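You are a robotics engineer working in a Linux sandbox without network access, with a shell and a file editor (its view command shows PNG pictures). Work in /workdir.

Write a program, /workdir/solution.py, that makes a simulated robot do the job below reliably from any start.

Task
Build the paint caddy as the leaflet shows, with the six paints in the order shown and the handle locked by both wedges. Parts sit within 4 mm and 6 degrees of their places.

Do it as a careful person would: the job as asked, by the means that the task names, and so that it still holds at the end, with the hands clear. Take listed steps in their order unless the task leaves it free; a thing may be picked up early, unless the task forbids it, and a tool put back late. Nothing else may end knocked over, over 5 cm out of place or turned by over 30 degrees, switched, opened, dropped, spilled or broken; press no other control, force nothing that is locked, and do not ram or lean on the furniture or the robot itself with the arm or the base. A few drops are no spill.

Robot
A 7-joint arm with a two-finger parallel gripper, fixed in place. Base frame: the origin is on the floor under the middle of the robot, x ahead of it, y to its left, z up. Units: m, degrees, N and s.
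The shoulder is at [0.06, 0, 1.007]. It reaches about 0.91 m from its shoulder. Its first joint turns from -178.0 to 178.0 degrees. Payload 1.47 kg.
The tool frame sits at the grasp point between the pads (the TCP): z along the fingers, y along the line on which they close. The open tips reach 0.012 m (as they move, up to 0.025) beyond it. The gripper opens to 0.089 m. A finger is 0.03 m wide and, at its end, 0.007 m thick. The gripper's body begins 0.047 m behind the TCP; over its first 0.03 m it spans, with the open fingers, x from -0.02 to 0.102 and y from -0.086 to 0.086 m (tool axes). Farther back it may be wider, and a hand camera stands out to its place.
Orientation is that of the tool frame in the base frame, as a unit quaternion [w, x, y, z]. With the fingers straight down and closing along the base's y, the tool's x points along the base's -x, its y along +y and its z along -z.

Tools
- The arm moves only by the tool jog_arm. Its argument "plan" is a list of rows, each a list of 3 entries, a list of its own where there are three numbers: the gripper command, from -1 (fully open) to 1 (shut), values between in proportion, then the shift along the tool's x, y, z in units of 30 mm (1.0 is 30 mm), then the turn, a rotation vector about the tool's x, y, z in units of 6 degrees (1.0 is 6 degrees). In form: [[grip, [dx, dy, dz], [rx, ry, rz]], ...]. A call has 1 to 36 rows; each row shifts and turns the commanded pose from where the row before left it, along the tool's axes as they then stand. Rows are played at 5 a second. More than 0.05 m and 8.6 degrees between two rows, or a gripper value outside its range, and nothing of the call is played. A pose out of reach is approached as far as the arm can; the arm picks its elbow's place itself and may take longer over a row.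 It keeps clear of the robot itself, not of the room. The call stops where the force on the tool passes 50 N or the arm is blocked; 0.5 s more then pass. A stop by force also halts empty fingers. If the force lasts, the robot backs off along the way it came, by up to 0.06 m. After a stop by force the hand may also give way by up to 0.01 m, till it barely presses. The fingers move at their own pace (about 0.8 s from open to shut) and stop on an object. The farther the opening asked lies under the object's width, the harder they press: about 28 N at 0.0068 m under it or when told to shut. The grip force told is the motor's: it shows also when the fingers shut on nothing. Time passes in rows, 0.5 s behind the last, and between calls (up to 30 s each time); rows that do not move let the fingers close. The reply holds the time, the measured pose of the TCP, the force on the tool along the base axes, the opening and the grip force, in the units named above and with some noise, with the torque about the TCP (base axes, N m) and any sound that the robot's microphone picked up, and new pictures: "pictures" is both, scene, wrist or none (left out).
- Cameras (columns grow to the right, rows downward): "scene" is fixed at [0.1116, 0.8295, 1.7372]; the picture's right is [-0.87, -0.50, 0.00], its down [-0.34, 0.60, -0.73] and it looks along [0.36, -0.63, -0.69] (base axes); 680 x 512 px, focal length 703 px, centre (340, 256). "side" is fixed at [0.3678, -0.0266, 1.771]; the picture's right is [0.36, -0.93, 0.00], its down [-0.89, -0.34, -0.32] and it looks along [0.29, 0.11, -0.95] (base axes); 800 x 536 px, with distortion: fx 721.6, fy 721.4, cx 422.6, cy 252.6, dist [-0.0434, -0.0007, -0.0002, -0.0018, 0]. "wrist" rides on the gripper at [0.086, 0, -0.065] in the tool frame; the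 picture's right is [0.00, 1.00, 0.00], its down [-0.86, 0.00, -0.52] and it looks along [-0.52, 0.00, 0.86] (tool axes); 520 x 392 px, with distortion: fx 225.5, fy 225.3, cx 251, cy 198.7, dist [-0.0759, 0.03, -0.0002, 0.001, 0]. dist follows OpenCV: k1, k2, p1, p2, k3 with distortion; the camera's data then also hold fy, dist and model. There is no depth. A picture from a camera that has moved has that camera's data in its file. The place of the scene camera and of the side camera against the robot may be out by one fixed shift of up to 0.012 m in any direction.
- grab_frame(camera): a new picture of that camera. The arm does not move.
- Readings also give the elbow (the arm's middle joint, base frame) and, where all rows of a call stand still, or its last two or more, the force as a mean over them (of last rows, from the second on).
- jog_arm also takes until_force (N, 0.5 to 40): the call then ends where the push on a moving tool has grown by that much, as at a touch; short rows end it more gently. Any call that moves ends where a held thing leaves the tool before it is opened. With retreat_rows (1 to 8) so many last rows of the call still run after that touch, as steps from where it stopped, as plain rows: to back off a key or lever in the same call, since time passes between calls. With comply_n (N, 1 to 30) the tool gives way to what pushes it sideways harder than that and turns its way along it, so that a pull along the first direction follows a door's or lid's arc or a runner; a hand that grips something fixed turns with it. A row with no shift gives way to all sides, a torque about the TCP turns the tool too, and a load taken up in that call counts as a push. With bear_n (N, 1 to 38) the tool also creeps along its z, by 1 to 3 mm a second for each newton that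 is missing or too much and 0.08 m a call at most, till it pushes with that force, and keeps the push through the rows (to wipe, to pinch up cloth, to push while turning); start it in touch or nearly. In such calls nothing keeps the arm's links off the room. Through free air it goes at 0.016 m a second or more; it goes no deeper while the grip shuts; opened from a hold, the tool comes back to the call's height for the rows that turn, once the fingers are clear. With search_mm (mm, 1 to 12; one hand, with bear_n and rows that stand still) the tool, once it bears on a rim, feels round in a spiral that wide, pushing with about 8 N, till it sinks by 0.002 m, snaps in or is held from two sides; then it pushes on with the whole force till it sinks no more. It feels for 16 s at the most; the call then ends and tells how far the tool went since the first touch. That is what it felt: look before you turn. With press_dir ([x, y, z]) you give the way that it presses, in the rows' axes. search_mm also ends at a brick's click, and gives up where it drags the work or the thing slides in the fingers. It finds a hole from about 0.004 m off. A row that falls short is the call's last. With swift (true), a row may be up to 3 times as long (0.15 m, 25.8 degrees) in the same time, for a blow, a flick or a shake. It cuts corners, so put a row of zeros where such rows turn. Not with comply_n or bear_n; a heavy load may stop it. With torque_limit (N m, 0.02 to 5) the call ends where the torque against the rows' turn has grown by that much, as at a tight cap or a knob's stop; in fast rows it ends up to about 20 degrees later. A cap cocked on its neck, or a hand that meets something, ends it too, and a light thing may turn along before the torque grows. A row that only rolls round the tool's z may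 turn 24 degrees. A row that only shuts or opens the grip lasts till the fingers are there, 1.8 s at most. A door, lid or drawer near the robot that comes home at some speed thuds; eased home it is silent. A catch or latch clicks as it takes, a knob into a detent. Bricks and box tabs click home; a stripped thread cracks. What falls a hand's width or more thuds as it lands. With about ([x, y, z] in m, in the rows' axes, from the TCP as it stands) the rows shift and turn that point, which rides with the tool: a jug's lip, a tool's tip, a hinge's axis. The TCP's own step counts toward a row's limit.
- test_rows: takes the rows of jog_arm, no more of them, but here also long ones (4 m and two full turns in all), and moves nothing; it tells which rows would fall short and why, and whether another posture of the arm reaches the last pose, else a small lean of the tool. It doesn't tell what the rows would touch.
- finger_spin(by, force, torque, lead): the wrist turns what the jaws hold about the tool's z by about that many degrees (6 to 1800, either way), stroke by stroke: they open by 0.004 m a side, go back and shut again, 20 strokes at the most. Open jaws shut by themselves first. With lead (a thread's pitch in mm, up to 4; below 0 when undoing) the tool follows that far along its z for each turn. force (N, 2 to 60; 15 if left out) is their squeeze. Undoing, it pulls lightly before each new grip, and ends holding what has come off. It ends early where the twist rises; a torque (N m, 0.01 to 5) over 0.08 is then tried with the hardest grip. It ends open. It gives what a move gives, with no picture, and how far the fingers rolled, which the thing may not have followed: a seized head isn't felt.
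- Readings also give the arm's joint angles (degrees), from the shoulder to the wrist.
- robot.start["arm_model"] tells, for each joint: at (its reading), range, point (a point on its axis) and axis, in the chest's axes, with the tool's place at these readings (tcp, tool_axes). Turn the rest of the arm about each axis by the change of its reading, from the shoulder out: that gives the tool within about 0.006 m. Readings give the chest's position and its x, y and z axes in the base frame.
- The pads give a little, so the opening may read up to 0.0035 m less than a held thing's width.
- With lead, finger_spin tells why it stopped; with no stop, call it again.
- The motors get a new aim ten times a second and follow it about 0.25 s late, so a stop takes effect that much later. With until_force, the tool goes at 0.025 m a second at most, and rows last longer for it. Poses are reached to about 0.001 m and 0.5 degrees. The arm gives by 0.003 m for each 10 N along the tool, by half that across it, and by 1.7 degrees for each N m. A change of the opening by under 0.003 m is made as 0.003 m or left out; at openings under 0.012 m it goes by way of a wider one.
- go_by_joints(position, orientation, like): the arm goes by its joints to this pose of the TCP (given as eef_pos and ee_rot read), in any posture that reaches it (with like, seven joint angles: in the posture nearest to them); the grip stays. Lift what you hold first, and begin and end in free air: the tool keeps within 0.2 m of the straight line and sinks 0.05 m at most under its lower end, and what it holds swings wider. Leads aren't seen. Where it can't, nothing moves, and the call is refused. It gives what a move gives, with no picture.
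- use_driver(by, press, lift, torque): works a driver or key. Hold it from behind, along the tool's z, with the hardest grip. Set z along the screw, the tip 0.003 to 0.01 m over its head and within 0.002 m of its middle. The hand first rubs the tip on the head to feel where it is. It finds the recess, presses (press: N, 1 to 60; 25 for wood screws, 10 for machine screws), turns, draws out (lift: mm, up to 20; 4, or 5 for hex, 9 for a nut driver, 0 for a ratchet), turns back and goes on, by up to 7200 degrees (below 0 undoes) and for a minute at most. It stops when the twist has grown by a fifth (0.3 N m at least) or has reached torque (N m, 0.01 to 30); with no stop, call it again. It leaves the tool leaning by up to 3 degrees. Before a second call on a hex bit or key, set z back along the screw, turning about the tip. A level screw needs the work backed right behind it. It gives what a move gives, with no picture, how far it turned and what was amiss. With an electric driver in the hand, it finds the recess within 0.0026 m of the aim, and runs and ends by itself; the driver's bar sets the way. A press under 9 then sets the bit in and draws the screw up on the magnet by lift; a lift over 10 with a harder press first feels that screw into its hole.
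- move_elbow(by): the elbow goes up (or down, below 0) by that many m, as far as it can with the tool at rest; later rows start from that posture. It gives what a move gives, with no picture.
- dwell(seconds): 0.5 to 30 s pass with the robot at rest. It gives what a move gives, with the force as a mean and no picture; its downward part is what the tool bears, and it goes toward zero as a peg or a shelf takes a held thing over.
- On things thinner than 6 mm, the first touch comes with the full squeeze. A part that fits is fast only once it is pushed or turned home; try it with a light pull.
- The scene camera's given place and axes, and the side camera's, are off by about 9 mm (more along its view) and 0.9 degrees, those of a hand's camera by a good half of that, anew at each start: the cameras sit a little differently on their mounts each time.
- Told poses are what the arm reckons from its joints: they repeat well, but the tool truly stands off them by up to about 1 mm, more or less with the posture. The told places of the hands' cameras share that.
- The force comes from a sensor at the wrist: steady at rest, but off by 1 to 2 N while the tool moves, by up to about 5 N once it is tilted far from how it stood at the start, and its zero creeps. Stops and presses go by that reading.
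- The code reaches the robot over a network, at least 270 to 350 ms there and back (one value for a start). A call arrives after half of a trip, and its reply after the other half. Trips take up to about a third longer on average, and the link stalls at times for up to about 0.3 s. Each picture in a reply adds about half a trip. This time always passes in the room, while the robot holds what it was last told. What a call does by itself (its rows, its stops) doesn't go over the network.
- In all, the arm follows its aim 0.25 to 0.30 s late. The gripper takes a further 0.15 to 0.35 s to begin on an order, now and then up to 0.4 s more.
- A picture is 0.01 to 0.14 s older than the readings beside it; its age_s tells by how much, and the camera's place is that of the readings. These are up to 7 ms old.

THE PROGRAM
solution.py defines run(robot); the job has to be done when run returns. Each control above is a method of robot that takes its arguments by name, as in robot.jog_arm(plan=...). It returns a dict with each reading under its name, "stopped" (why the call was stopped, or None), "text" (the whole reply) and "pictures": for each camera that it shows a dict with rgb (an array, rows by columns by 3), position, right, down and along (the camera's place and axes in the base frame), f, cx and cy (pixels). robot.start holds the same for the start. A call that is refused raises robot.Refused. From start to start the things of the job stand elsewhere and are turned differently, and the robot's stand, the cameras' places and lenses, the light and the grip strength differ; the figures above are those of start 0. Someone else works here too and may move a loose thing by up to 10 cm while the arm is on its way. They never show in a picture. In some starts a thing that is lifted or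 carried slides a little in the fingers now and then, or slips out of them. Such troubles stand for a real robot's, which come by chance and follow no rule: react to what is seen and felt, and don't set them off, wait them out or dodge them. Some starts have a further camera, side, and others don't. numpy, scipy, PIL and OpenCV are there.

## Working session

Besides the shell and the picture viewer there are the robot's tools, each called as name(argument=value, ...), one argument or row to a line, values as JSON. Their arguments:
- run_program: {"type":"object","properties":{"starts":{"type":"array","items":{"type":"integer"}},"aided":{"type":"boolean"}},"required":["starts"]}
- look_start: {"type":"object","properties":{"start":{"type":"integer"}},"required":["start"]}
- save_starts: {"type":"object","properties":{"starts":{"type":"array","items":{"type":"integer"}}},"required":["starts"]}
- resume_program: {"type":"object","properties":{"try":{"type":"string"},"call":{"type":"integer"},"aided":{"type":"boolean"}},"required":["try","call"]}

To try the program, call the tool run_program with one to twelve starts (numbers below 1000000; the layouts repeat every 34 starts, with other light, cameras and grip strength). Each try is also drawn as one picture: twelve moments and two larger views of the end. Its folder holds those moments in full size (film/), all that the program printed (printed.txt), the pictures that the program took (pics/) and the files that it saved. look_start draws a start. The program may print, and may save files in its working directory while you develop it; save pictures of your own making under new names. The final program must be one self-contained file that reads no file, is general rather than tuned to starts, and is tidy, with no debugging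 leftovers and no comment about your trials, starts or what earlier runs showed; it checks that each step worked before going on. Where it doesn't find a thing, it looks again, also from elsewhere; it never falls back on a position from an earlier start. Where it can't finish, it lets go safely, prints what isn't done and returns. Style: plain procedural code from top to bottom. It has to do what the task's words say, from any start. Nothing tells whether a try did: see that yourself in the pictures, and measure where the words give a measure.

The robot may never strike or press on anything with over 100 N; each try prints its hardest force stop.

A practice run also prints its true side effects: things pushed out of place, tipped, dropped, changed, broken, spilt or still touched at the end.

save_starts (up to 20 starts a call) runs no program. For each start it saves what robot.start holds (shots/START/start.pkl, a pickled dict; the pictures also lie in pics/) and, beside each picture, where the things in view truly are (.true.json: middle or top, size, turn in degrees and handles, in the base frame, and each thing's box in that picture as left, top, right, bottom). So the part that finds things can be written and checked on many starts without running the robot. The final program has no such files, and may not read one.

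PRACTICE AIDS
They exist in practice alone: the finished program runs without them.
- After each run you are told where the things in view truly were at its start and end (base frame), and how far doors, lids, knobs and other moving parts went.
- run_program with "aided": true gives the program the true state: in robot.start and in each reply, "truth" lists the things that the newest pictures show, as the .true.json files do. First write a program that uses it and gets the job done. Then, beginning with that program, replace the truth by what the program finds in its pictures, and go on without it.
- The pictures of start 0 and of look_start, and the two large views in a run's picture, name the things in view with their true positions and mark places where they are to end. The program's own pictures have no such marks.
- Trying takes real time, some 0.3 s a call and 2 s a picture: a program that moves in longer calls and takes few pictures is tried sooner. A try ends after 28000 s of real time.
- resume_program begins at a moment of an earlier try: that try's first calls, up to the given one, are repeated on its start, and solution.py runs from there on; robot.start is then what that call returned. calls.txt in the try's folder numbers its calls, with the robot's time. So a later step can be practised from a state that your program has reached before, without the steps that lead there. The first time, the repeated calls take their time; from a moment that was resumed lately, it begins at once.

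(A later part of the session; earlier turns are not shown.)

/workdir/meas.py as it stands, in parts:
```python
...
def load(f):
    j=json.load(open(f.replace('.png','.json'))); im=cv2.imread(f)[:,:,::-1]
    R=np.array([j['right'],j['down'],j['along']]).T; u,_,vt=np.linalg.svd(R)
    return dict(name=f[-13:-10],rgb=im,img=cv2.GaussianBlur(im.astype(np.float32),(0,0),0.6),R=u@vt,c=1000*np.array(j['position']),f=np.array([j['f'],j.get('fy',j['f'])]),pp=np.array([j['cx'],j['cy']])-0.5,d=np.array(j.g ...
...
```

```bash
cd /workdir && cat src/b_see.py src/d_find.py
```

```text
# ---------------------------------------------------------------- seeing

PADS = pose(z=15)                       # where the pads bear on a part, in the tool frame
STANDING = (5, 5, 0.4, 1e-3, 1e-3, 3)    # how far off a standing part's pose may be
HELD = (1, 1, 0.02, 0.2, 0.02, 0.3)     # the same for a part in the fingers, in the tool's axes


def camera(view):
    return view.tool @ arm.lens


def pose_in(view, thing):
    """Where the thing is in this view; a held thing rides with the tool."""
    return thing.pose if thing.hold is None else view.tool @ thing.hold


def pivot_of(thing):
    """The frame, within the thing, in which the steps of a fit are taken."""
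    return np.eye(4) if thing.hold is None else inv(thing.hold) @ PADS


def pixels(view, local):
    """Projects points that are given in the camera's frame."""
    depth = np.maximum(local[..., 2], 1.0)
    x, y = local[..., 0] / depth, local[..., 1] / depth
    r = np.minimum(x * x + y * y, 4.0)
    k1, k2, p1, p2, k3 = view.dist
    gain = 1 + r * (k1 + r * (k2 + r * k3))
    bent = np.stack([x * gain + 2 * p1 * x * y + p2 * (r + 2 * x * x),
                     y * gain + 2 * p2 * x * y + p1 * (r + 2 * y * y)], axis=-1)
    return bent * view.focal + view.centre


def sample(view, places):
    """The colours at a two-dimensional array of pixel places."""
    return cv2.remap(view.image, places.astype(np.float32), None, cv2.INTER_LINEAR,
                     borderMode=cv2.BORDER_REPLICATE)


def fingertip(gap):
    """How far the finger tips reach beyond the TCP."""
    return np.interp(gap, [0, 30, 52, 66, 89], [25, 24.2, 22.2, 19.3, 12])


def hand_boxes(gap):
    tip, half = fingertip(gap), gap / 2
    boxes = [[(-17, half - 0.7, tip - 14), (17, half + 10, tip + 1.5)],
             [(-17, half - 0.7, tip - 50), (17, half + 15, tip - 10)],
             [(-17, half, -60), (17, half + 32, tip - 42)], [(-30, -1, -120), (30, 58, -46)]]
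    return np.array([np.sort(np.array(box) * [1, s, 1], axis=0) for s in (-1, 1) for box in boxes])


def shaded(eye, points, frame, boxes):
    """Which points the boxes, given in that frame, hide from the eye."""
    points = apply(inv(frame), points)[:, None]
    rays = apply(inv(frame), eye) - points + 1e-9
    a, b = (boxes[:, 0] + 0.1 - points) / rays, (boxes[:, 1] - 0.1 - points) / rays
    enter, leave = np.minimum(a, b).max(axis=2), np.maximum(a, b).min(axis=2)
    return ((leave > np.maximum(enter, 0)) & (enter < 1)).any(axis=1)


def in_sight(view, points, skip=None, things=THINGS):
    """Which points lie in the picture, hidden neither by the hand nor by a known thing."""
    local = apply(inv(camera(view)), points)
    places = pixels(view, local)
    size = np.array(view.image.shape[1::-1])
    seen = (local[:, 2] > 20) & (places > 5).all(axis=1) & (places < size - 6).all(axis=1)
    eye = camera(view)[:3, 3]
    seen[seen] = ~shaded(eye, points[seen], view.tool, hand_boxes(view.gap))
    for thing in things:
        if thing.pose is not None and thing is not skip:
            seen[seen] = ~shaded(eye, points[seen], pose_in(view, thing), thing.shape.boxes)
    return seen


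def bottle_outline(eye):
    """The edges of a bottle that depend on where it is seen from: flanks and near foot."""
    azimuth, distance = np.arctan2(eye[1], eye[0]), np.hypot(eye[0], eye[1])
    if distance < 45:
        return []
    foot = ring(0, 0, 1, 16.5, 32)
    lines = [foot[foot[:, :2] @ eye[:2] > 9 * distance]]
    for radius, low, high in ((17, 5, 64), (12.75, 82, 97)):
        for sign in (-1, 1):
            angle = azimuth + sign * np.arccos(radius / distance)
            lines.append(upright(radius * np.cos(angle), radius * np.sin(angle), low, high))
    return lines


def visible_edges(view, thing):
    """The thing's edge points that this view should show, in the thing's frame."""
    frame, edges = pose_in(view, thing), thing.shape.edges
    if thing.shape is PAINT:
        edges = np.vstack([edges] + bottle_outline(apply(inv(frame), camera(view)[:3, 3])))
    skip = thing if thing.shape is PAINT else None
    return edges[in_sight(view, apply(frame, edges[:, :3]), skip)]


def match_edges(view, thing, radius):
    """Looks across each edge of the thing for the picture's edge, within so many pixels.

    Gives the misses in pixels, their slopes against a step of the thing and against a step of
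    the camera, and the number of points that were tried."""
    edges = visible_edges(view, thing)
    frame = inv(camera(view)) @ pose_in(view, thing)
    local = apply(frame, edges[:, :3])
    place = pixels(view, local)
    along = pixels(view, local + edges[:, 3:] @ frame[:3, :3].T) - place
    keep = norm(along, axis=1) > 0.15
    if not keep.any():
        return np.zeros(0), np.zeros((0, 6)), np.zeros((0, 6)), 0
    edges, local, place, along = edges[keep], local[keep], place[keep], along[keep]
    along /= norm(along, axis=1)[:, None]
    across = along[:, ::-1] * [-1, 1]
    steps = np.arange(-radius - 1, radius + 1.01, 0.5)
    line = place[:, None] + steps[:, None] * across[:, None]
    profile = sum(sample(view, line + shift * along[:, None]) for shift in (-1, 0, 1)) / 3
    rise = norm(profile[:, 2:] - profile[:, :-2], axis=2)
    left, middle, right = rise[:, :-2], rise[:, 1:-1], rise[:, 2:]
    peaks = ((middle >= left) & (middle > right) & (middle > 7)) * np.sqrt(middle)
    peaks *= np.exp(-(steps[2:-2] / radius) ** 2)
    best = np.arange(len(edges)), peaks.argmax(axis=1)
    bend = np.minimum(left[best] - 2 * middle[best] + right[best], -1e-6)
    miss = steps[2:-2][best[1]] + 0.25 * (left[best] - right[best]) / bend
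    slope = np.stack([((pixels(view, local + 0.01 * axis) - place) * across).sum(axis=1) / 0.01
                      for axis in np.eye(3)], axis=1)
    pivot = frame @ pivot_of(thing)
    own = slope @ pivot[:3, :3]
    by_thing = np.c_[own, np.radians(np.cross(apply(inv(pivot), local), own))]
    by_camera = -np.c_[slope, np.radians(np.cross(local, slope))]
    found = peaks[best] > 0
    return miss[found], by_thing[found], by_camera[found], len(edges)


def fit(things, views, spread=STANDING, radii=(3, 2, 1.5, 1.5), lens_spread=(1e-6,) * 6):
    """Moves the things, and the camera if asked, until their edges lie on those in the views.

    spread: how far each of the six numbers of a pose is expected to be off."""
    stiffness = np.r_[np.tile(spread, len(things)), lens_spread] ** -2.0
    drift = np.zeros(len(stiffness))
    for radius in radii:
        misses, slopes = [], []
        for index, thing in enumerate(things):
            for view in views:
                miss, by_thing, by_camera, _ = match_edges(view, thing, radius)
                slope = np.zeros((len(miss), len(stiffness)))
                slope[:, 6 * index:6 * index + 6], slope[:, -6:] = by_thing, by_camera
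                misses.append(miss)
                slopes.append(slope)
        miss, slope = np.concatenate(misses), np.vstack(slopes)
        step = np.zeros(len(stiffness))
        for _ in range(6):
            weight = 1.5 / (1 + ((miss - slope @ step) / (radius / 4)) ** 2)
            step = np.linalg.solve(slope.T @ (weight[:, None] * slope) + np.diag(stiffness),
                                   slope.T @ (weight * miss) - stiffness * drift)
        drift += step
        for thing, change in zip(things, step.reshape(-1, 6)):
            if thing.hold is None:
                thing.pose = thing.pose @ pose(*change)
            else:
                thing.hold = PADS @ pose(*change) @ inv(PADS) @ thing.hold
        arm.lens = arm.lens @ pose(*step[-6:])


def measure(thing, views, spread=STANDING):
    """Fits a thing that stands level at its known height over the board."""
    x, y, _, _, _, turn = between(board.pose, thing.pose)
    thing.pose = board.pose @ pose(x, y, thing.height, rz=turn)
    fit([thing], views, spread)


def support(thing, views):
    """The share of the thing's visible edge points that the views show."""
    matches = [match_edges(view, thing, 1.5) for view in views]
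    hits = sum((np.abs(match[0]) < 0.9).sum() for match in matches)
    return hits / max(sum(match[3] for match in matches), 12)


def colour_of(thing, views):
    """Hue, saturation and brightness of the thing's faces, or None if none is in sight."""
    colours = []
    for view in views:
        points = apply(pose_in(view, thing), thing.shape.face)
        points = points[in_sight(view, points, thing)]
        if len(points):
            colours.extend(sample(view, pixels(view, apply(inv(camera(view)), points))[None])[0])
    if not colours:
        return None
    hsv = cv2.cvtColor(np.array([colours], np.float32) / 255, cv2.COLOR_RGB2HSV)[0]
    weight = hsv[:, 1] ** 3 * np.where(hsv[:, 2] > 0.97, 0.2, 1.0)
    hue = np.degrees(np.angle(weight @ np.exp(1j * np.radians(hsv[:, 0]))))
    return hue % 360, np.percentile(hsv[:, 1], 70), np.median(hsv[:, 2])


def hue_gap(hue, colour):
    return abs((hue - HUES[colour] + 180) % 360 - 180)


def has_its_colour(thing, views):
    colour = colour_of(thing, views)
    if colour is None:
        return False
    hue, saturation, brightness = colour
    if thing.colour == 'black':
        return brightness < 0.45
    if thing.colour == 'white':
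        return saturation < 0.3 and brightness > 0.5
    if thing.shape is PAINT:
        nearest = min(paints, key=lambda paint: hue_gap(hue, paint.colour))
        return saturation > 0.3 and nearest is thing
    return brightness > 0.4 and hue_gap(hue, thing.colour) < 35


def edge_field(view, xs, ys, z):
    """The picture's edges laid on the plane at height z, as twice their angle on the unit circle."""
    grid = np.stack(np.broadcast_arrays(xs[None, :], ys[:, None], z), axis=-1)
    flat = sample(view, pixels(view, apply(inv(camera(view)), grid)))
    seen = in_sight(view, grid[::3, ::3].reshape(-1, 3), things=())
    seen = seen.reshape(grid[::3, ::3].shape[:2]).repeat(3, 0).repeat(3, 1)[:len(ys), :len(xs)]
    rise = (cv2.Sobel(flat, -1, 1, 0) + 1j * cv2.Sobel(flat, -1, 0, 1)) / 8
    return seen * (rise ** 2).sum(axis=2) / ((np.abs(rise) ** 2).sum(axis=2) + 60)


def candidates(form, views, guess, reach, turns=(0,), cell=1.0, count=1):
    """The poses, shifted from the guess by up to `reach` and turned about the upright, at which
    the shape's level edges fit the views best. Gives pairs of score and pose."""
    edges = np.c_[form.edges[:, :3] @ guess[:3, :3].T, form.edges[:, 3:] @ guess[:3, :3].T]
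    edges = edges[np.abs(edges[:, 5]) < 0.3]
    heights = np.round(edges[:, 2])
    margin = int(norm(edges[:, :2], axis=1).max() / cell) + 2
    nx, ny = (np.broadcast_to(reach, 2) / cell).astype(int)
    xs = guess[0, 3] + cell * np.arange(-nx - margin, nx + margin + 1)
    ys = guess[1, 3] + cell * np.arange(-ny - margin, ny + margin + 1)
    fields = {z: sum(edge_field(view, xs, ys, guess[2, 3] + z) for view in views)
              for z in set(heights)}
    scores = np.zeros((len(turns), 2 * ny + 1, 2 * nx + 1))
    for score, turn in zip(scores, turns):
        spin = np.exp(1j * np.radians(turn))
        for (x, y, _, dx, dy, _), z in zip(edges, heights):
            place = (x + 1j * y) * spin / cell
            i, j = margin + round(place.imag), margin + round(place.real)
            facing = -np.conj((dx + 1j * dy) * spin) ** 2
            score += (fields[z][i:i + 2 * ny + 1, j:j + 2 * nx + 1] * facing).real
    found = []
    for _ in range(count):
        k, i, j = np.unravel_index(scores.argmax(), scores.shape)
        new = pose(rz=turns[k]) @ guess
        new[:3, 3] = guess[:3, 3] + [(j - nx) * cell, (i - ny) * cell, 0]
        found.append((scores[k, i, j] / len(edges) / len(views), new))
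        near = int(12 / cell)
        scores[:, max(i - near, 0):i + near + 1, max(j - near, 0):j + near + 1] = -np.inf
    return found


# ---------------------------------------------------------------- finding the parts

SAFE = 250.0    # a height of the TCP over the board at which the hand clears everything


def at_height(tool, height):
    """The tool pose, raised or lowered to a height over the board and kept within reach."""
    return within_reach(pose(z=board.pose[2, 3] + height - tool[2, 3]) @ tool)


def rise():
    """Goes straight up to the safe height."""
    if arm.aim[2, 3] < board.pose[2, 3] + SAFE - 1:
        travel(within_reach(pose(z=25) @ arm.aim), step=8)
        travel(at_height(arm.aim, SAFE))


def look_from(x, y, side, lean, height=SAFE):
    """A view from over this place on the board, with the hand leaning toward the camera's side."""
    swing_to(within_reach(board.pose @ hand(x, y, height, side) @ pose(ry=lean)))
    return look()


def is_seen(thing, views):
    return support(thing, views) > 0.55 and has_its_colour(thing, views)


def find(thing, views, reach=8):
    """Looks in the views for a thing within `reach` of where it was. Tells whether it is found."""
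    last, wide = thing.pose, np.max(reach) > 20
    turns = (0,) if thing.shape is PAINT else range(-90, 90, 3) if wide else (-2, 0, 2)
    guesses = candidates(thing.shape, views, last, reach, turns, 1.5 if wide else 0.7, 8 if wide else 1)
    for _, guess in guesses:
        if any(other is not thing and other.shape is thing.shape and other.pose is not None
               and norm(other.pose[:3, 3] - guess[:3, 3]) < 15 for other in STEPS):
            continue
        thing.pose = guess
        measure(thing, views)
        if is_seen(thing, views):
            return True
    thing.pose = last
    return False


def search(thing):
    """Looks for a thing that is not where it was: first round that place, then all over."""
    rise()
    x, y = between(board.pose, thing.pose)[:2]
    views = [look_from(min(x, 0), y + shift, side, 20) for shift, side in ((-40, 90), (40, -90))]
    if find(thing, views, 130):
        return
    for y in (-250, 0, 250):
        views = [look_from(x, y, 0, 25, SAFE + 50) for x in (-150, -50)]
        thing.pose[:2, 3] = apply(board.pose, [0, y, 0])[:2]
        if find(thing, views, 260):
            return
    raise Trouble(f'the {thing.name} is not to be seen')


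def find_kit():
    """Finds the work board with its racks from high over the table. Gives the views."""
    travel(within_reach(pose(z=200 + arm.shoulder[2] - arm.aim[2, 3]) @ arm.aim))
    low = SimpleNamespace(edges=KIT.edges[KIT.edges[:, 2] < 65])
    for middle in (50, -250, 350):
        views = []
        for y in (middle - 110, middle + 110):
            swing_to(within_reach(hand(*arm.shoulder + [390, y, 200]) @ pose(ry=30)))
            views.append(look())
        score, guess = max((candidates(low, views, pose(620, middle, z), (260, 320),
                                       range(-20, 21, 2), 4)[0] for z in range(690, 811, 10)),
                           key=lambda candidate: candidate[0])
        if score > 0.4:
            board.pose = guess
            return views
    raise Trouble('the work board is not to be seen')


def survey():
    """Finds all parts, and with them how the camera truly sits on the hand."""
    views = find_kit()
    lens_spread = (6, 6, 6, 0.6, 0.6, 0.6)
    board.shape = KIT
    for place in ((-40, 0, 0, 35, 300), (30, 0, 0, 0), (-20, 60, 90, 0), (-20, 170, 90, 35),
                  (-20, 220, 90, -20), (-20, -60, -90, 0), (-20, -170, -90, 35),
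                  (-20, -220, -90, -20)):
        views.append(look_from(*place))
        fit([board], views, (20, 20, 20, 0.001, 0.001, 3), (10, 7, 5, 3), lens_spread)
    board.shape = BOARD
    for thing in RACKED:
        thing.pose = board.pose @ thing.rack
    fit([board] + RACKED, views, (3, 3, 1, 0.02, 0.02, 1), lens_spread=lens_spread)
    if not is_seen(base, views):
        raise Trouble('the base is not to be seen in its jig')
    bottles = []
    for _, guess in candidates(PAINT, views, board.pose, (260, 480), cell=1.5, count=8):
        bottle = part('bottle', PAINT, None)
        bottle.pose = guess
        fit([bottle], views)
        if support(bottle, views) > 0.55:
            bottles.append((bottle.pose, colour_of(bottle, views)[0]))
    gaps = np.array([[hue_gap(hue, paint.colour) for _, hue in bottles] for paint in paints])
    for row, column in zip(*linear_sum_assignment(gaps)):
        if gaps[row, column] < 25:
            paints[row].pose = bottles[column][0]
    for thing in STEPS:
        if thing.pose is None:
            thing.pose = board.pose.copy()
            search(thing)
        elif not is_seen(thing, views):
            search(thing)
```

```bash
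cd /workdir && cat src/e_build.py dev.py mk.py ed.py dv.py
```

```text
# ---------------------------------------------------------------- taking and placing

# Sideways steps, in mm, for the tries at an opening.
TRIES = 0.7 * np.array([(0, 0), (0, 0), (1, 0), (-1, 0), (0, 1), (0, -1), (1, 1), (-1, -1),
                        (1, -1), (-1, 1), (2, 0), (-2, 0), (0, 2), (0, -2)])


def take(thing, grasp_for, opening, width):
    """Picks a thing up. grasp_for gives the tool's pose, and the thing's once the fingers shut."""
    for _ in range(5):
        rise()
        grasp, _ = grasp_for(thing)
        swing_to(at_height(grasp, SAFE))
        set_gap(opening)
        travel(within_reach(pose(z=70) @ grasp))
        if not find(thing, [look()]):
            search(thing)
            continue
        grasp, gripped = grasp_for(thing)
        sway = pose(*(thing.pose[:3, :3] - gripped[:3, :3]) @ apply(inv(gripped) @ grasp, PADS[:3, 3]))
        travel(within_reach(pose(z=35) @ sway @ grasp))
        if not move(within_reach(sway @ grasp), step=3, until_force=4):
            continue
        if not find(thing, [look()], 3):
            continue
        travel(grasp)
        off = between(grasp, arm.tool) * [1, 0, 1, 0, 1, 0]
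        set_gap(0)
        if abs(arm.gap - width) > 3:
            set_gap(opening)
            continue
        thing.hold = inv(grasp @ pose(*off)) @ gripped
        travel(within_reach(pose(z=16) @ grasp), step=2)
        return
    raise Trouble(f'the {thing.name} could not be picked up')


def held_at(thing):
    return arm.tool @ thing.hold


def carry(thing, *places, pivot=None, step=25.0, **options):
    """Moves the held thing through these poses, tipped where the reach needs that."""
    goals = [within_reach(place @ inv(thing.hold), place[:3, 3] if pivot is None else pivot)
             for place in places]
    free = move(*goals, step=step, **options)
    if not free and not options:
        raise Trouble(f'the {thing.name} met something on its way')
    return free


def lifted(place, height):
    """The pose, moved up or down to a height over the board."""
    return pose(z=board.pose[2, 3] + height - place[2, 3]) @ place


def check_hold(thing, view):
    fit([thing], [view], HELD, (5, 3, 2, 1.5))


def refit(view):
    """Measures the caddy afresh, as it can slide in its jig. The deck, once on, shows that best."""
    before = base.pose
    if deck.done:
        measure(deck, [view])
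        base.pose = deck.pose
        measure(base, [view], (0.5, 0.5, 0.3, 1e-3, 1e-3, 0.15))
    else:
        measure(base, [view])
    for thing in STEPS:
        if thing.done and thing is not deck:
            thing.pose = base.pose @ inv(before) @ thing.pose
    if handle.done:
        measure(handle, [view], (0.5, 2, 0.4, 1e-3, 1e-3, 0.2))


def let_go(thing, opening):
    thing.pose, thing.hold = held_at(thing), None
    set_gap(opening)


def lower_into(thing, seat, mouth, lead):
    """Finds the opening whose rim the thing meets `mouth` mm over its seat, and goes `lead` in."""
    for dx, dy in TRIES:
        carry(thing, seat() @ pose(z=mouth + 6), step=10)
        view = look()
        check_hold(thing, view)
        refit(view)
        line = seat() @ pose(dx, dy, mouth)
        carry(thing, line @ pose(z=3), pivot=line[:3, 3], step=2)
        if carry(thing, line @ pose(z=-lead), pivot=line[:3, 3], step=1, until_force=3):
            return line
    raise Trouble(f'the {thing.name} does not go in')


def press_home(thing, seat, pivot, force=4):
    """Lowers the thing until it bears. Gives how far over its seat it then is."""
    if carry(thing, seat @ pose(z=4), pivot=pivot, step=3, until_force=force + 4):
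        carry(thing, seat @ pose(z=-3), pivot=pivot, step=1, until_force=force)
    return between(seat, held_at(thing))[2]


def confirm(thing):
    """Looks whether the thing, just let go, sits in its place."""
    travel(within_reach(pose(z=30) @ arm.aim), step=6)
    travel(within_reach(pose(z=40) @ arm.aim))
    view = look()
    refit(view)
    fit([thing], [view], (3, 3, 3, 1, 1, 2))
    off = between(base.pose @ thing.seat, thing.pose)
    thing.done = is_seen(thing, [view]) and norm(off[:3]) < 3.5 and norm(off[3:5]) < 4
    thing.height = thing.seat[2, 3]
    if not thing.done:
        raise Trouble(f'the {thing.name} does not sit in its place')


# ---------------------------------------------------------------- sides and divider

def panel_shift(panel):
    """Where along a panel the hand holds it, so that hand and camera fit between the posts."""
    return -26 if panel.seat[0, 3] == 0 else 0


def panel_grasp(panel):
    """Upright if the arm reaches that; else leaning along the panel, and then tipping it too."""
    inward = np.sign(panel.pose[1, 3] - arm.shoulder[1])
    ways = ([(0, 0, panel_shift(panel))] + [(lean, 0, -26 * inward) for lean in range(0, 30, 3)]
            + [(30, tip, -26 * inward) for tip in range(13)])
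    for lean, tip, shift in ways:
        gripped = panel.pose @ pose(z=5, ry=-tip) @ pose(z=-5)
        grasp = gripped @ pose(0, shift, 38, rx=lean * inward) @ hand(z=18, side=90)
        if reaches(pose(z=20) @ grasp):
            return grasp, gripped
    raise Trouble(f'the {panel.name} is out of reach')


def regrip_panel(panel):
    """Stands the panel on the board between the fingers and takes it again with an upright hand."""
    spot = board.pose @ pose(-35, 255)
    carry(panel, lifted(held_at(panel), 25), spot @ pose(z=25), spot @ pose(z=8))
    carry(panel, spot @ pose(z=-8), step=1, until_force=3)
    let_go(panel, 13)
    panel.pose = lifted(spot, 0)
    grasp = panel.pose @ hand(0, panel_shift(panel), 56, 90)
    travel(grasp, step=6)
    off = between(grasp, arm.tool) * [1, 0, 1, 0, 1, 0]
    set_gap(0)
    panel.hold = inv(grasp @ pose(*off)) @ panel.pose
    travel(pose(z=10) @ grasp, step=3)


def fit_panel(panel):
    take(panel, panel_grasp, 28, 6)
    check_hold(panel, look())
    if apart(panel.hold, inv(hand(0, panel_shift(panel), 56, 90))) > 4:
        regrip_panel(panel)

    def seat():
        return base.pose @ panel.seat

    # The divider goes down between the posts turned a little, which leaves room at both ends.
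    turn = pose(rz=14 if panel_shift(panel) else 0)
    carry(panel, lifted(held_at(panel), 60), lifted(held_at(panel), 190), lifted(seat() @ turn, 190))
    view = look()
    check_hold(panel, view)
    refit(view)
    carry(panel, lifted(seat() @ turn, 185))
    if not carry(panel, lifted(seat() @ turn, 68), step=5, until_force=5):
        raise Trouble(f'the {panel.name} met something between the posts')
    line = lower_into(panel, seat, 51, 8)
    press_home(panel, seat(), (line[:3, 3] + seat()[:3, 3]) / 2)
    let_go(panel, 16)
    confirm(panel)


# ---------------------------------------------------------------- deck

def deck_grasp(thing):
    """The fingers go into two holes, across the corner, where the hand fits between the posts."""
    grasp = thing.pose @ hand(0, 27, 15, 41)
    pivot = apply(grasp, [0, 0, 12])
    return pose(z=-18) @ within_reach(pose(z=18) @ grasp, pivot + [0, 0, 18], -thing.pose[:3, 1]), thing.pose


def fit_deck():
    take(deck, deck_grasp, 66, 49)
    check_hold(deck, look())

    def seat():
        return base.pose @ deck.seat

    carry(deck, lifted(held_at(deck), 190), lifted(seat(), 190))
    line = lower_into(deck, seat, 114, 14)
    press_home(deck, seat(), line[:3, 3])
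    let_go(deck, 64)
    confirm(deck)


# ---------------------------------------------------------------- paints

def paint_side(paint):
    """The camera stands out away from the nearer post."""
    return -90 * np.sign(paint.seat[1, 3])


def paint_grasp(paint):
    paint.pose[:3, :3] = base.pose[:3, :3]
    return paint.pose @ hand(z=107, side=paint_side(paint)), paint.pose


def fit_paint(paint):
    take(paint, paint_grasp, 48, 25.5)
    check_hold(paint, look())

    def seat():
        return lifted(deck.pose @ pose(*paint.seat[:2, 3]), 9)

    front = base.pose @ pose(-100, -110, 120)
    carry(paint, lifted(held_at(paint), 120), front, base.pose @ pose(-70, paint.seat[1, 3], 120),
          lifted(seat(), 120))
    line = lower_into(paint, seat, 57, 9)
    press_home(paint, seat(), line[:3, 3])
    let_go(paint, 35)
    confirm(paint)


# ---------------------------------------------------------------- handle

PITCH = 8.3     # steep enough to pass over one post, flat enough for the other's window


def handle_grasp(thing):
    return thing.pose @ hand(0, 20, 20, 90), thing.pose


def through_window(along, pitch=0.0, yaw=0.0):
    """The handle's pose with its axis through the left window, its middle so far along it."""
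    return base.pose @ pose(0, 90.5, 157, rx=-pitch, rz=yaw) @ pose(0, along, -6)


def fit_handle():
    take(handle, handle_grasp, 36, 18)
    check_hold(handle, look())
    over = pose(z=40) @ through_window(-125, PITCH)
    carry(handle, lifted(held_at(handle), 205), over)
    for dx, dz in TRIES:
        view = look()
        check_hold(handle, view)
        refit(view)
        shift = pose(dx, 0, dz)
        carry(handle, through_window(-123, PITCH) @ shift, step=4, until_force=4)
        if carry(handle, through_window(-116, PITCH) @ shift, step=1, until_force=3):
            break
        carry(handle, through_window(-124, PITCH), step=3)
    else:
        raise Trouble('the handle does not go into the first window')
    if not carry(handle, through_window(-59, PITCH), through_window(-59), step=2, until_force=8):
        raise Trouble('the handle jams in the first window')
    for dx, dz in TRIES:
        view = look()
        check_hold(handle, view)
        refit(view)
        pitch, yaw = np.degrees(np.array([dz, dx]) / 176)
        carry(handle, through_window(-59.5, pitch, yaw), step=2)
        if carry(handle, through_window(-70, pitch, yaw), step=1, until_force=3):
            break
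        carry(handle, through_window(-59), step=3)
    else:
        raise Trouble('the handle does not go into the second window')
    carry(handle, through_window(-90.5), step=2, until_force=8)
    view = look()
    check_hold(handle, view)
    refit(view)
    carry(handle, base.pose @ handle.seat, step=1)
    let_go(handle, 30)
    confirm(handle)


# ---------------------------------------------------------------- wedges

def wedge_grasp(wedge):
    """By the faces of its head, leaning as far as the reach over its slot needs."""
    for lean in range(0, 20):
        hold = pose(z=43, ry=-lean) @ hand(z=24.5)
        if reaches(base.pose @ wedge.seat @ pose(z=48) @ hold):
            return wedge.pose @ hold, wedge.pose
    raise Trouble(f'the slot of the {wedge.name} is out of reach')


def fit_wedge(wedge):
    take(wedge, wedge_grasp, 26, 6)
    carry(wedge, lifted(held_at(wedge), 40), step=4)
    check_hold(wedge, look())

    def seat():
        x = between(base.pose, handle.pose @ pose(y=wedge.seat[1, 3]))[0]
        return base.pose @ pose(x, between(base.pose, handle.pose)[1]) @ wedge.seat

    carry(wedge, lifted(held_at(wedge), 190), lifted(seat(), 190))
    line = lower_into(wedge, seat, 38, 19)
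    press_home(wedge, seat(), line[:3, 3], 12)
    let_go(wedge, 16)
    confirm(wedge)


# ---------------------------------------------------------------- the job

def build(thing):
    if thing.shape is PANEL:
        fit_panel(thing)
    elif thing.shape is DECK:
        fit_deck()
    elif thing.shape is PAINT:
        fit_paint(thing)
    elif thing.shape is HANDLE:
        fit_handle()
    else:
        fit_wedge(thing)


def begin(robot):
    arm.robot = robot
    arm.shoulder = 1000 * np.add(robot.start['chest position'], robot.start['arm_model']['point'][1])
    note(robot.start)
    arm.aim = arm.tool


def run(robot):
    begin(robot)
    try:
        survey()
        for thing in STEPS:
            build(thing)
        rise()
    except Trouble as trouble:
        print('Stopped:', trouble)

# ======== development wrapper
import pickle, time, traceback
np.set_printoptions(precision=2, suppress=True, linewidth=170)
LOG = []; DV = dict(calls=0, last=None, truth={})
def _rel(T):
    o = base.pose if base.pose is not None else np.eye(4)
    return between(o, T)
class Spy:
    def __init__(s, r): s.r = r; s.start = r.start; s.Refused = r.Refused
    def __getattr__(s, n):
        f = getattr(s.r, n)
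        def g(**k):
            DV['calls'] += 1
            r = f(**k); DV['last'] = r
            return r
        return g
def _snap():
    return dict(lens=arm.lens, mounts=list(arm.mounts), aim=arm.aim, grip=arm.grip, things={t.name: {k: v for k, v in vars(t).items() if k not in ('shape',)} for t in THINGS})
def _say(*a):
    print('#%d t%.0f' % (DV['calls'], DV['last']['time'] if DV['last'] else 0), *a)
_look, _move, _fit, _build, _set_gap, _run = look, move, fit, build, set_gap, run
def look():
    v = _look(); v.call = DV['calls']
    LOG.append(dict(call=v.call, tool=v.tool, gap=v.gap, dist=v.dist, focal=v.focal, centre=v.centre, before=pickle.dumps(_snap())))
    if len(LOG) > 1: LOG[-2].setdefault('after', LOG[-1]['before'])
    for t in DV['last'].get('truth', []):
        if 'base' in t['name']: DV['b'] = 1000 * np.array(t['centre'])
    for t in DV['last'].get('truth', []):
        c = 1000 * np.array(t['centre']); key = (t['name'], tuple(c), t['tilt'])
        if key not in DV['truth'] and len(LOG) > 10 and 'b' in DV: _say('   truth', t['name'], c - DV['b'] + [0, 0, 87], t['yaw'], t['tilt'])
        DV['truth'][key] = 1
    return v
def move(*g, **k):
    if LOG: LOG[-1].setdefault('after', pickle.dumps(_snap()))
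    ok = _move(*g, **k); r = DV['last']
    if 'until_force' in k or not ok:
        held = [t for t in THINGS if t.hold is not None]
        _say('  move', 'ok  ' if ok else 'STOP', _rel(held_at(held[0]) if held else arm.tool @ pose(rx=180)), 'err', between(arm.aim, arm.tool), 'F', r['ft_force'], r['wrist_torque'], '' if ok or 'as was asked' in r['stopped'] else r['stopped'], r.get('sound', ''))
    return ok
def fit(things, views, *a, **k):
    old = [(t.pose, t.hold) for t in things]
    _fit(things, views, *a, **k)
    if len(views) <= 3:
        for t, (p, h) in zip(things, old):
            d = between(p, t.pose) if h is None else between(np.eye(4), inv(PADS) @ t.hold @ inv(h) @ PADS)
            _say('  fit', t.name, 'HELD' if h is not None else '', d, 'sup %.2f' % support(t, views), _rel(t.pose) if h is None and t is not base else '')
def set_gap(g):
    _set_gap(g)
    if g == 0: _say('  shut', arm.gap, DV['last']['grip_force'], DV['last']['ft_force'])
def build(t):
    _say('=====', t.name); pickle.dump(_snap(), open('state_%d.pkl' % DV['calls'], 'wb'))
    _build(t)
def run(robot):
    robot = Spy(robot)
    try:
        if RESUME is None: _run(robot)
        else:
            begin(robot); DV['calls'] = RESUME[0]; s = pickle.loads(RESUME[1])
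            arm.lens, arm.mounts, arm.aim, arm.grip = s['lens'], s['mounts'], s['aim'], s['grip']
            for t in THINGS: vars(t).update({k: v for k, v in s['things'][t.name].items() if k not in ('seat', 'rack')})
            LOG.extend([{}] * 10)
            for t in STEPS:
                if t.done: t.height = t.seat[2, 3]
            for t in [t for t in STEPS if not t.done][:RESUME[2]]: build(t)
            rise()
    except Exception: traceback.print_exc(file=__import__('sys').stdout)
    _say('end'); pickle.dump([l for l in LOG if 'call' in l], open('log.pkl', 'wb'))
import sys,glob
src=''.join(open(f).read() for f in sorted(glob.glob('src/*.py')))
if len(sys.argv)>1 and sys.argv[1]=='final': open('solution.py','w').write(src); sys.exit()
res='None'
if len(sys.argv)>2: res=repr((int(sys.argv[2]),open(f'runs/{sys.argv[1]}/state_{sys.argv[2]}.pkl','rb').read(),int(sys.argv[3]) if len(sys.argv)>3 else 99))
open('solution.py','w').write(src+open('dev.py').read()+'RESUME='+res+'\n')
def sub(f,a,b,n=1):
    f='src/'+f if not f.startswith('dev') else f
    s=open(f).read()
    assert s.count(a)>=1,(f,a)
    assert n==0 or s.count(a)==n,(f,a,s.count(a))
    open(f,'w').write(s.replace(a,b))
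def block(f,start,end,new):
    f='src/'+f if not f.startswith('dev') else f
    s=open(f).read(); i=s.index(start); j=s.index(end,i) if end else len(s)
    open(f,'w').write(s[:i]+new+s[j:])
import pickle,sys,glob
exec(open('src/a_geom.py').read()+open('src/b_see.py').read())
np.set_printoptions(precision=2,suppress=True,linewidth=170)
def restore(b):
    s=pickle.loads(b); arm.lens=s['lens']
    for t in THINGS: vars(t).update({k:v for k,v in s['things'][t.name].items() if k not in('seat','rack')})
class Run:
    def __init__(s,r):
        s.r='runs/'+r; s.log=pickle.load(open(s.r+'/log.pkl','rb')); s.f=sorted(glob.glob(s.r+'/pics/*wrist.png'))
        s.f=s.f[-len(s.log):]; s.calls=[l['call'] for l in s.log]
    def view(s,c,when='after'):
        i=s.calls.index(c); l=s.log[i]; rgb=cv2.imread(s.f[i])[:,:,::-1]
        v=SimpleNamespace(rgb=rgb,image=cv2.GaussianBlur(rgb.astype(np.float32),(0,0),0.6),name=s.r[5:]+' #%d'%c,**{k:l[k] for k in('tool','gap','dist','focal','centre')})
        if when: restore(l.get(when,l['before']))
        return v
def draw(v,things=None,s=2,boxes=False):
    im=cv2.resize(np.ascontiguousarray(v.rgb),None,fx=s,fy=s,interpolation=cv2.INTER_CUBIC)
    for t in THINGS if things is None else things:
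        if t.pose is None: continue
        e=visible_edges(v,t)
        for u in pixels(v,apply(inv(camera(v))@pose_in(v,t),e[:,:3])): cv2.circle(im,tuple(np.round(((u+.5)*s-.5)*16).astype(int)),14,(0,0,255) if t.hold is None else (0,255,0),-1,cv2.LINE_AA,4)
    if boxes:
        for b in hand_boxes(v.gap):
            c=np.array([[b[i,0],b[j,1],b[k,2]] for i in(0,1) for j in(0,1) for k in(0,1)])
            l=apply(inv(arm.lens),c)
            if l[:,2].min()<5: continue
            u=(pixels(v,l)*s).astype(np.int32); cv2.polylines(im,[cv2.convexHull(u)],True,(255,0,0))
    cv2.putText(im,v.name,(4,14),0,0.5,(255,0,0))
    return im
def tile(ims,cols,out='pics/a.png'):
    h=max(i.shape[0] for i in ims);w=max(i.shape[1] for i in ims)
    W=np.zeros((h*((len(ims)+cols-1)//cols),w*cols,3),np.uint8)
    for i,m in enumerate(ims): W[h*(i//cols):h*(i//cols)+m.shape[0],w*(i%cols):w*(i%cols)+m.shape[1]]=m
    cv2.imwrite(out,W[:,:,::-1])
if __name__=='__main__' and sys.argv[0]=='dv.py':
    R=Run(sys.argv[1]); s=float(sys.argv[2]); cs=[int(c) for c in sys.argv[4:]]
    tile([draw(R.view(c),s=s) for c in cs],int(sys.argv[3]))
```

```bash
cd /workdir && ls runs pics | head -80; cat runs/013_start3/printed.txt | tail -40; cat runs/013_start3/calls.txt | tail -22
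```

```text
pics:
a.png
b.png
m0.png
m1.png
m2.png
m3.png

runs:
003_start3
004_start3
005_start4
006_start4
007_start0
008_start0
009_start4
010_start4
011_start10
011_start14
011_start2
011_start26
012_start3
013_start3
#286 t592    truth bottle deck [ 0.  0. 63.] -90.0 0
#286 t592    truth sealed red paint [-23.  54.  59.] -82.0 0
#286 t592    truth sealed orange paint [-24.  -1.  59.] -105.0 0
#286 t592    truth sealed yellow paint [-23. -53.  59.] -70.0 0
#286 t592    truth sealed green paint [23. 55. 59.] -95.0 0
#286 t592    truth sealed blue paint [24.  0. 59.] -78.0 0
#286 t592    truth sealed purple paint [ 24. -53.  59.] -108.0 0
#286 t592    truth caddy handle [-141.    0.   16.] -90.0 0
#286 t592    truth handle wedge [-136.  215.   29.] -90.0 0
#286 t592    truth handle wedge [-136.  290.   29.] -90.0 0
#286 t592    truth paint caddy work board [-46.   0.   8.] -90.0 0
#286 t592    truth caddy base [ 0.  0. 87.] -90.0 0
#286 t592    truth paint caddy leaflet [239. -40. 124.] -96.0 0
#286 t592   fit handle  [-0.09  0.47  0.02  0.   -0.    0.02] sup 0.93 [-139.66    1.01    9.77    0.04   -0.11   -0.48]
#288 t596   move ok   [-139.27   21.49   29.99    0.07    0.01   89.77] err [ 0.49  0.26 -0.2   0.17  0.01 -0.25] F [0.6, -0.1, -0.2] [0.04, 0.1, 0.02]  
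#289 t598   fit handle  [-0.1  -0.29  0.03  0.    0.   -0.02] sup 0.85 [-139.75    1.42    9.78    0.04   -0.11   -0.5 ]
#291 t601   shut 18.0 28.0 [0.4, 0.2, -0.3]
#293 t604    truth caddy handle [-141.    0.   32.] -90.0 0
#293 t604   fit handle HELD [ 0.88  0.15  0.    0.    0.   -0.13] sup 0.76 
#295 t609    truth caddy handle [ -1. -33. 215.] -90.0 8
#295 t609   fit handle HELD [ 0.25 -0.01  0.    0.    0.    0.06] sup 0.79 
#295 t609   fit deck  [-0.81  0.08  0.06 -0.    0.    0.31] sup 1.00 [ 1.1   0.68 60.09  0.03 -0.11 -0.28]
#295 t609   fit base  [-0.1  -0.08 -0.    0.   -0.   -0.07] sup 0.78 
#296 t613   move ok   [ -0.57 -32.85 168.59  -8.44  -0.3   -0.13] err [-0.69 -0.62  0.39 -0.29 -0.14  0.16] F [0.4, 0.3, -0.6] [-0.03, 0.08, 0.01]  
#297 t615   move ok   [ -0.43 -25.08 167.32  -8.51   0.1   -0.22] err [ 0.22 -0.32  0.55  0.12 -0.21  0.21] F [0.7, 0.1, -1.8] [-0.12, 0.03, -0.04]  
#298 t618   move STOP [  0.13 -16.5  166.75  -8.6   -0.14  -0.3 ] err [-0.03  0.19 -0.1  -0.12 -0.3   0.31] F [0.2, -4.6, -1.0] [-0.04, 0.08, 0.03]  
Traceback (most recent call last):
  File "solution.py", line 1038, in run
    for t in [t for t in STEPS if not t.done][:RESUME[2]]: build(t)
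                                                           ~~~~~^^^
  File "solution.py", line 1026, in build
    _build(t)
    ~~~~~~^^^
  File "solution.py", line 953, in build
    fit_handle()
    ~~~~~~~~~~^^
  File "solution.py", line 895, in fit_handle
    raise Trouble('the handle jams in the first window')
<run_path>.Trouble: the handle jams in the first window
#298 t618 end
277 578.2 s jog_arm
278 580.1 s jog_arm
279 581.4 s jog_arm
280 582.5 s jog_arm
281 584.4 s jog_arm
282 585.7 s jog_arm
283 587.5 s go_by_joints
284 588.6 s jog_arm
285 590.5 s jog_arm
286 591.6 s jog_arm
287 593.2 s jog_arm
288 596.5 s jog_arm
289 597.6 s jog_arm
290 598.9 s jog_arm
291 600.6 s jog_arm
292 603.1 s jog_arm
293 604.2 s jog_arm
294 608.2 s jog_arm
295 609.4 s jog_arm
296 612.7 s jog_arm
297 615.0 s jog_arm
298 618.1 s jog_arm
```

```bash
cd /workdir && python -c "
import json
d=json.load(open('shots/3/pics/'+sorted(__import__('os').listdir('shots/3/pics'))[0])) if 0 else None
import glob
f=sorted(glob.glob('shots/3/**/*.true.json',recursive=True)); print(f)
for t in json.load(open(f[0]))if isinstance(json.load(open(f[0])),list) else json.load(open(f[0]))['things']: print(t)
"
```

```text
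['shots/3/pics/000_scene.true.json', 'shots/3/pics/000_side.true.json', 'shots/3/pics/000_wrist.true.json']
{'name': 'caddy side', 'centre': [0.597, 0.315, 0.774], 'size': [0.171, 0.006, 0.051], 'yaw': -90.0, 'tilt': 0, 'foot_top_z': [0.749, 0.8], 'box': [117, 334, 213, 436]}
{'name': 'caddy side', 'centre': [0.652, 0.315, 0.774], 'size': [0.171, 0.006, 0.051], 'yaw': -90.0, 'tilt': 0, 'foot_top_z': [0.749, 0.8], 'box': [90, 313, 188, 413]}
{'name': 'caddy divider', 'centre': [0.707, 0.315, 0.774], 'size': [0.171, 0.006, 0.051], 'yaw': -90.0, 'tilt': 0, 'foot_top_z': [0.749, 0.8], 'box': [64, 294, 163, 391]}
{'name': 'bottle deck', 'centre': [0.675, -0.195, 0.762], 'size': [0.19, 0.11, 0.006], 'yaw': -90.0, 'tilt': 0, 'foot_top_z': [0.759, 0.765], 'box': [294, 115, 395, 204]}
{'name': 'sealed red paint', 'centre': [0.562, -0.265, 0.799], 'size': [0.034, 0.034, 0.1], 'yaw': -82.0, 'tilt': 0, 'foot_top_z': [0.749, 0.848], 'box': [403, 125, 426, 174]}
{'name': 'sealed orange paint', 'centre': [0.492, -0.125, 0.799], 'size': [0.034, 0.034, 0.1], 'yaw': -104.0, 'tilt': 0, 'foot_top_z': [0.749, 0.848], 'box': [390, 193, 415, 243]}
{'name': 'sealed yellow paint', 'centre': [0.562, -0.195, 0.799], 'size': [0.034, 0.034, 0.1], 'yaw': -70.0, 'tilt': 0, 'foot_top_z': [0.749, 0.848], 'box': [381, 148, 403, 198]}
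{'name': 'sealed green paint', 'centre': [0.492, -0.265, 0.799], 'size': [0.034, 0.034, 0.1], 'yaw': -95.0, 'tilt': 0, 'foot_top_z': [0.749, 0.848], 'box': [436, 143, 460, 193]}
{'name': 'sealed blue paint', 'centre': [0.562, -0.125, 0.799], 'size': [0.034, 0.034, 0.1], 'yaw': -78.0, 'tilt': 0, 'foot_top_z': [0.749, 0.848], 'box': [358, 173, 380, 222]}
{'name': 'sealed purple paint', 'centre': [0.492, -0.195, 0.799], 'size': [0.034, 0.034, 0.1], 'yaw': -108.0, 'tilt': 0, 'foot_top_z': [0.749, 0.848], 'box': [413, 167, 438, 217]}
{'name': 'caddy handle', 'centre': [0.502, 0.06, 0.765], 'size': [0.228, 0.018, 0.012], 'yaw': -90.0, 'tilt': 0, 'foot_top_z': [0.759, 0.771], 'box': [279, 250, 375, 357]}
{'name': 'handle wedge', 'centre': [0.507, 0.275, 0.778], 'size': [0.006, 0.022, 0.054], 'yaw': -90.0, 'tilt': 0, 'foot_top_z': [0.751, 0.805], 'box': [224, 387, 240, 405]}
{'name': 'handle wedge', 'centre': [0.507, 0.35, 0.778], 'size': [0.006, 0.022, 0.054], 'yaw': -90.0, 'tilt': 0, 'foot_top_z': [0.751, 0.805], 'box': [185, 429, 202, 447]}
{'name': 'caddy base', 'centre': [0.642, 0.06, 0.836], 'size': [0.19, 0.11, 0.174], 'yaw': -90.0, 'tilt': 0, 'foot_top_z': [0.749, 0.923], 'box': [194, 153, 325, 318]}
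{'name': 'paint caddy work board', 'centre': [0.597, 0.06, 0.757], 'size': [0.76, 0.3, 0.035], 'yaw': -90.0, 'tilt': 0, 'foot_top_z': [0.74, 0.775], 'box': [38, 109, 479, 512]}
```

```bash
cd /workdir && python dv.py 013_start3 2 2 293 295; ls runs/013_start3 runs/013_start3/film
```

```text
runs/013_start3:
calls.txt
film
film.png
log.pkl
pics
printed.txt
solution.py
state_280.pkl

runs/013_start3/film:
00_0s.png
01_34s.png
02_60s.png
03_92s.png
04_117s.png
05_151s.png
06_195s.png
07_245s.png
08_309s.png
09_405s.png
10_503s.png
11_618s.png
```

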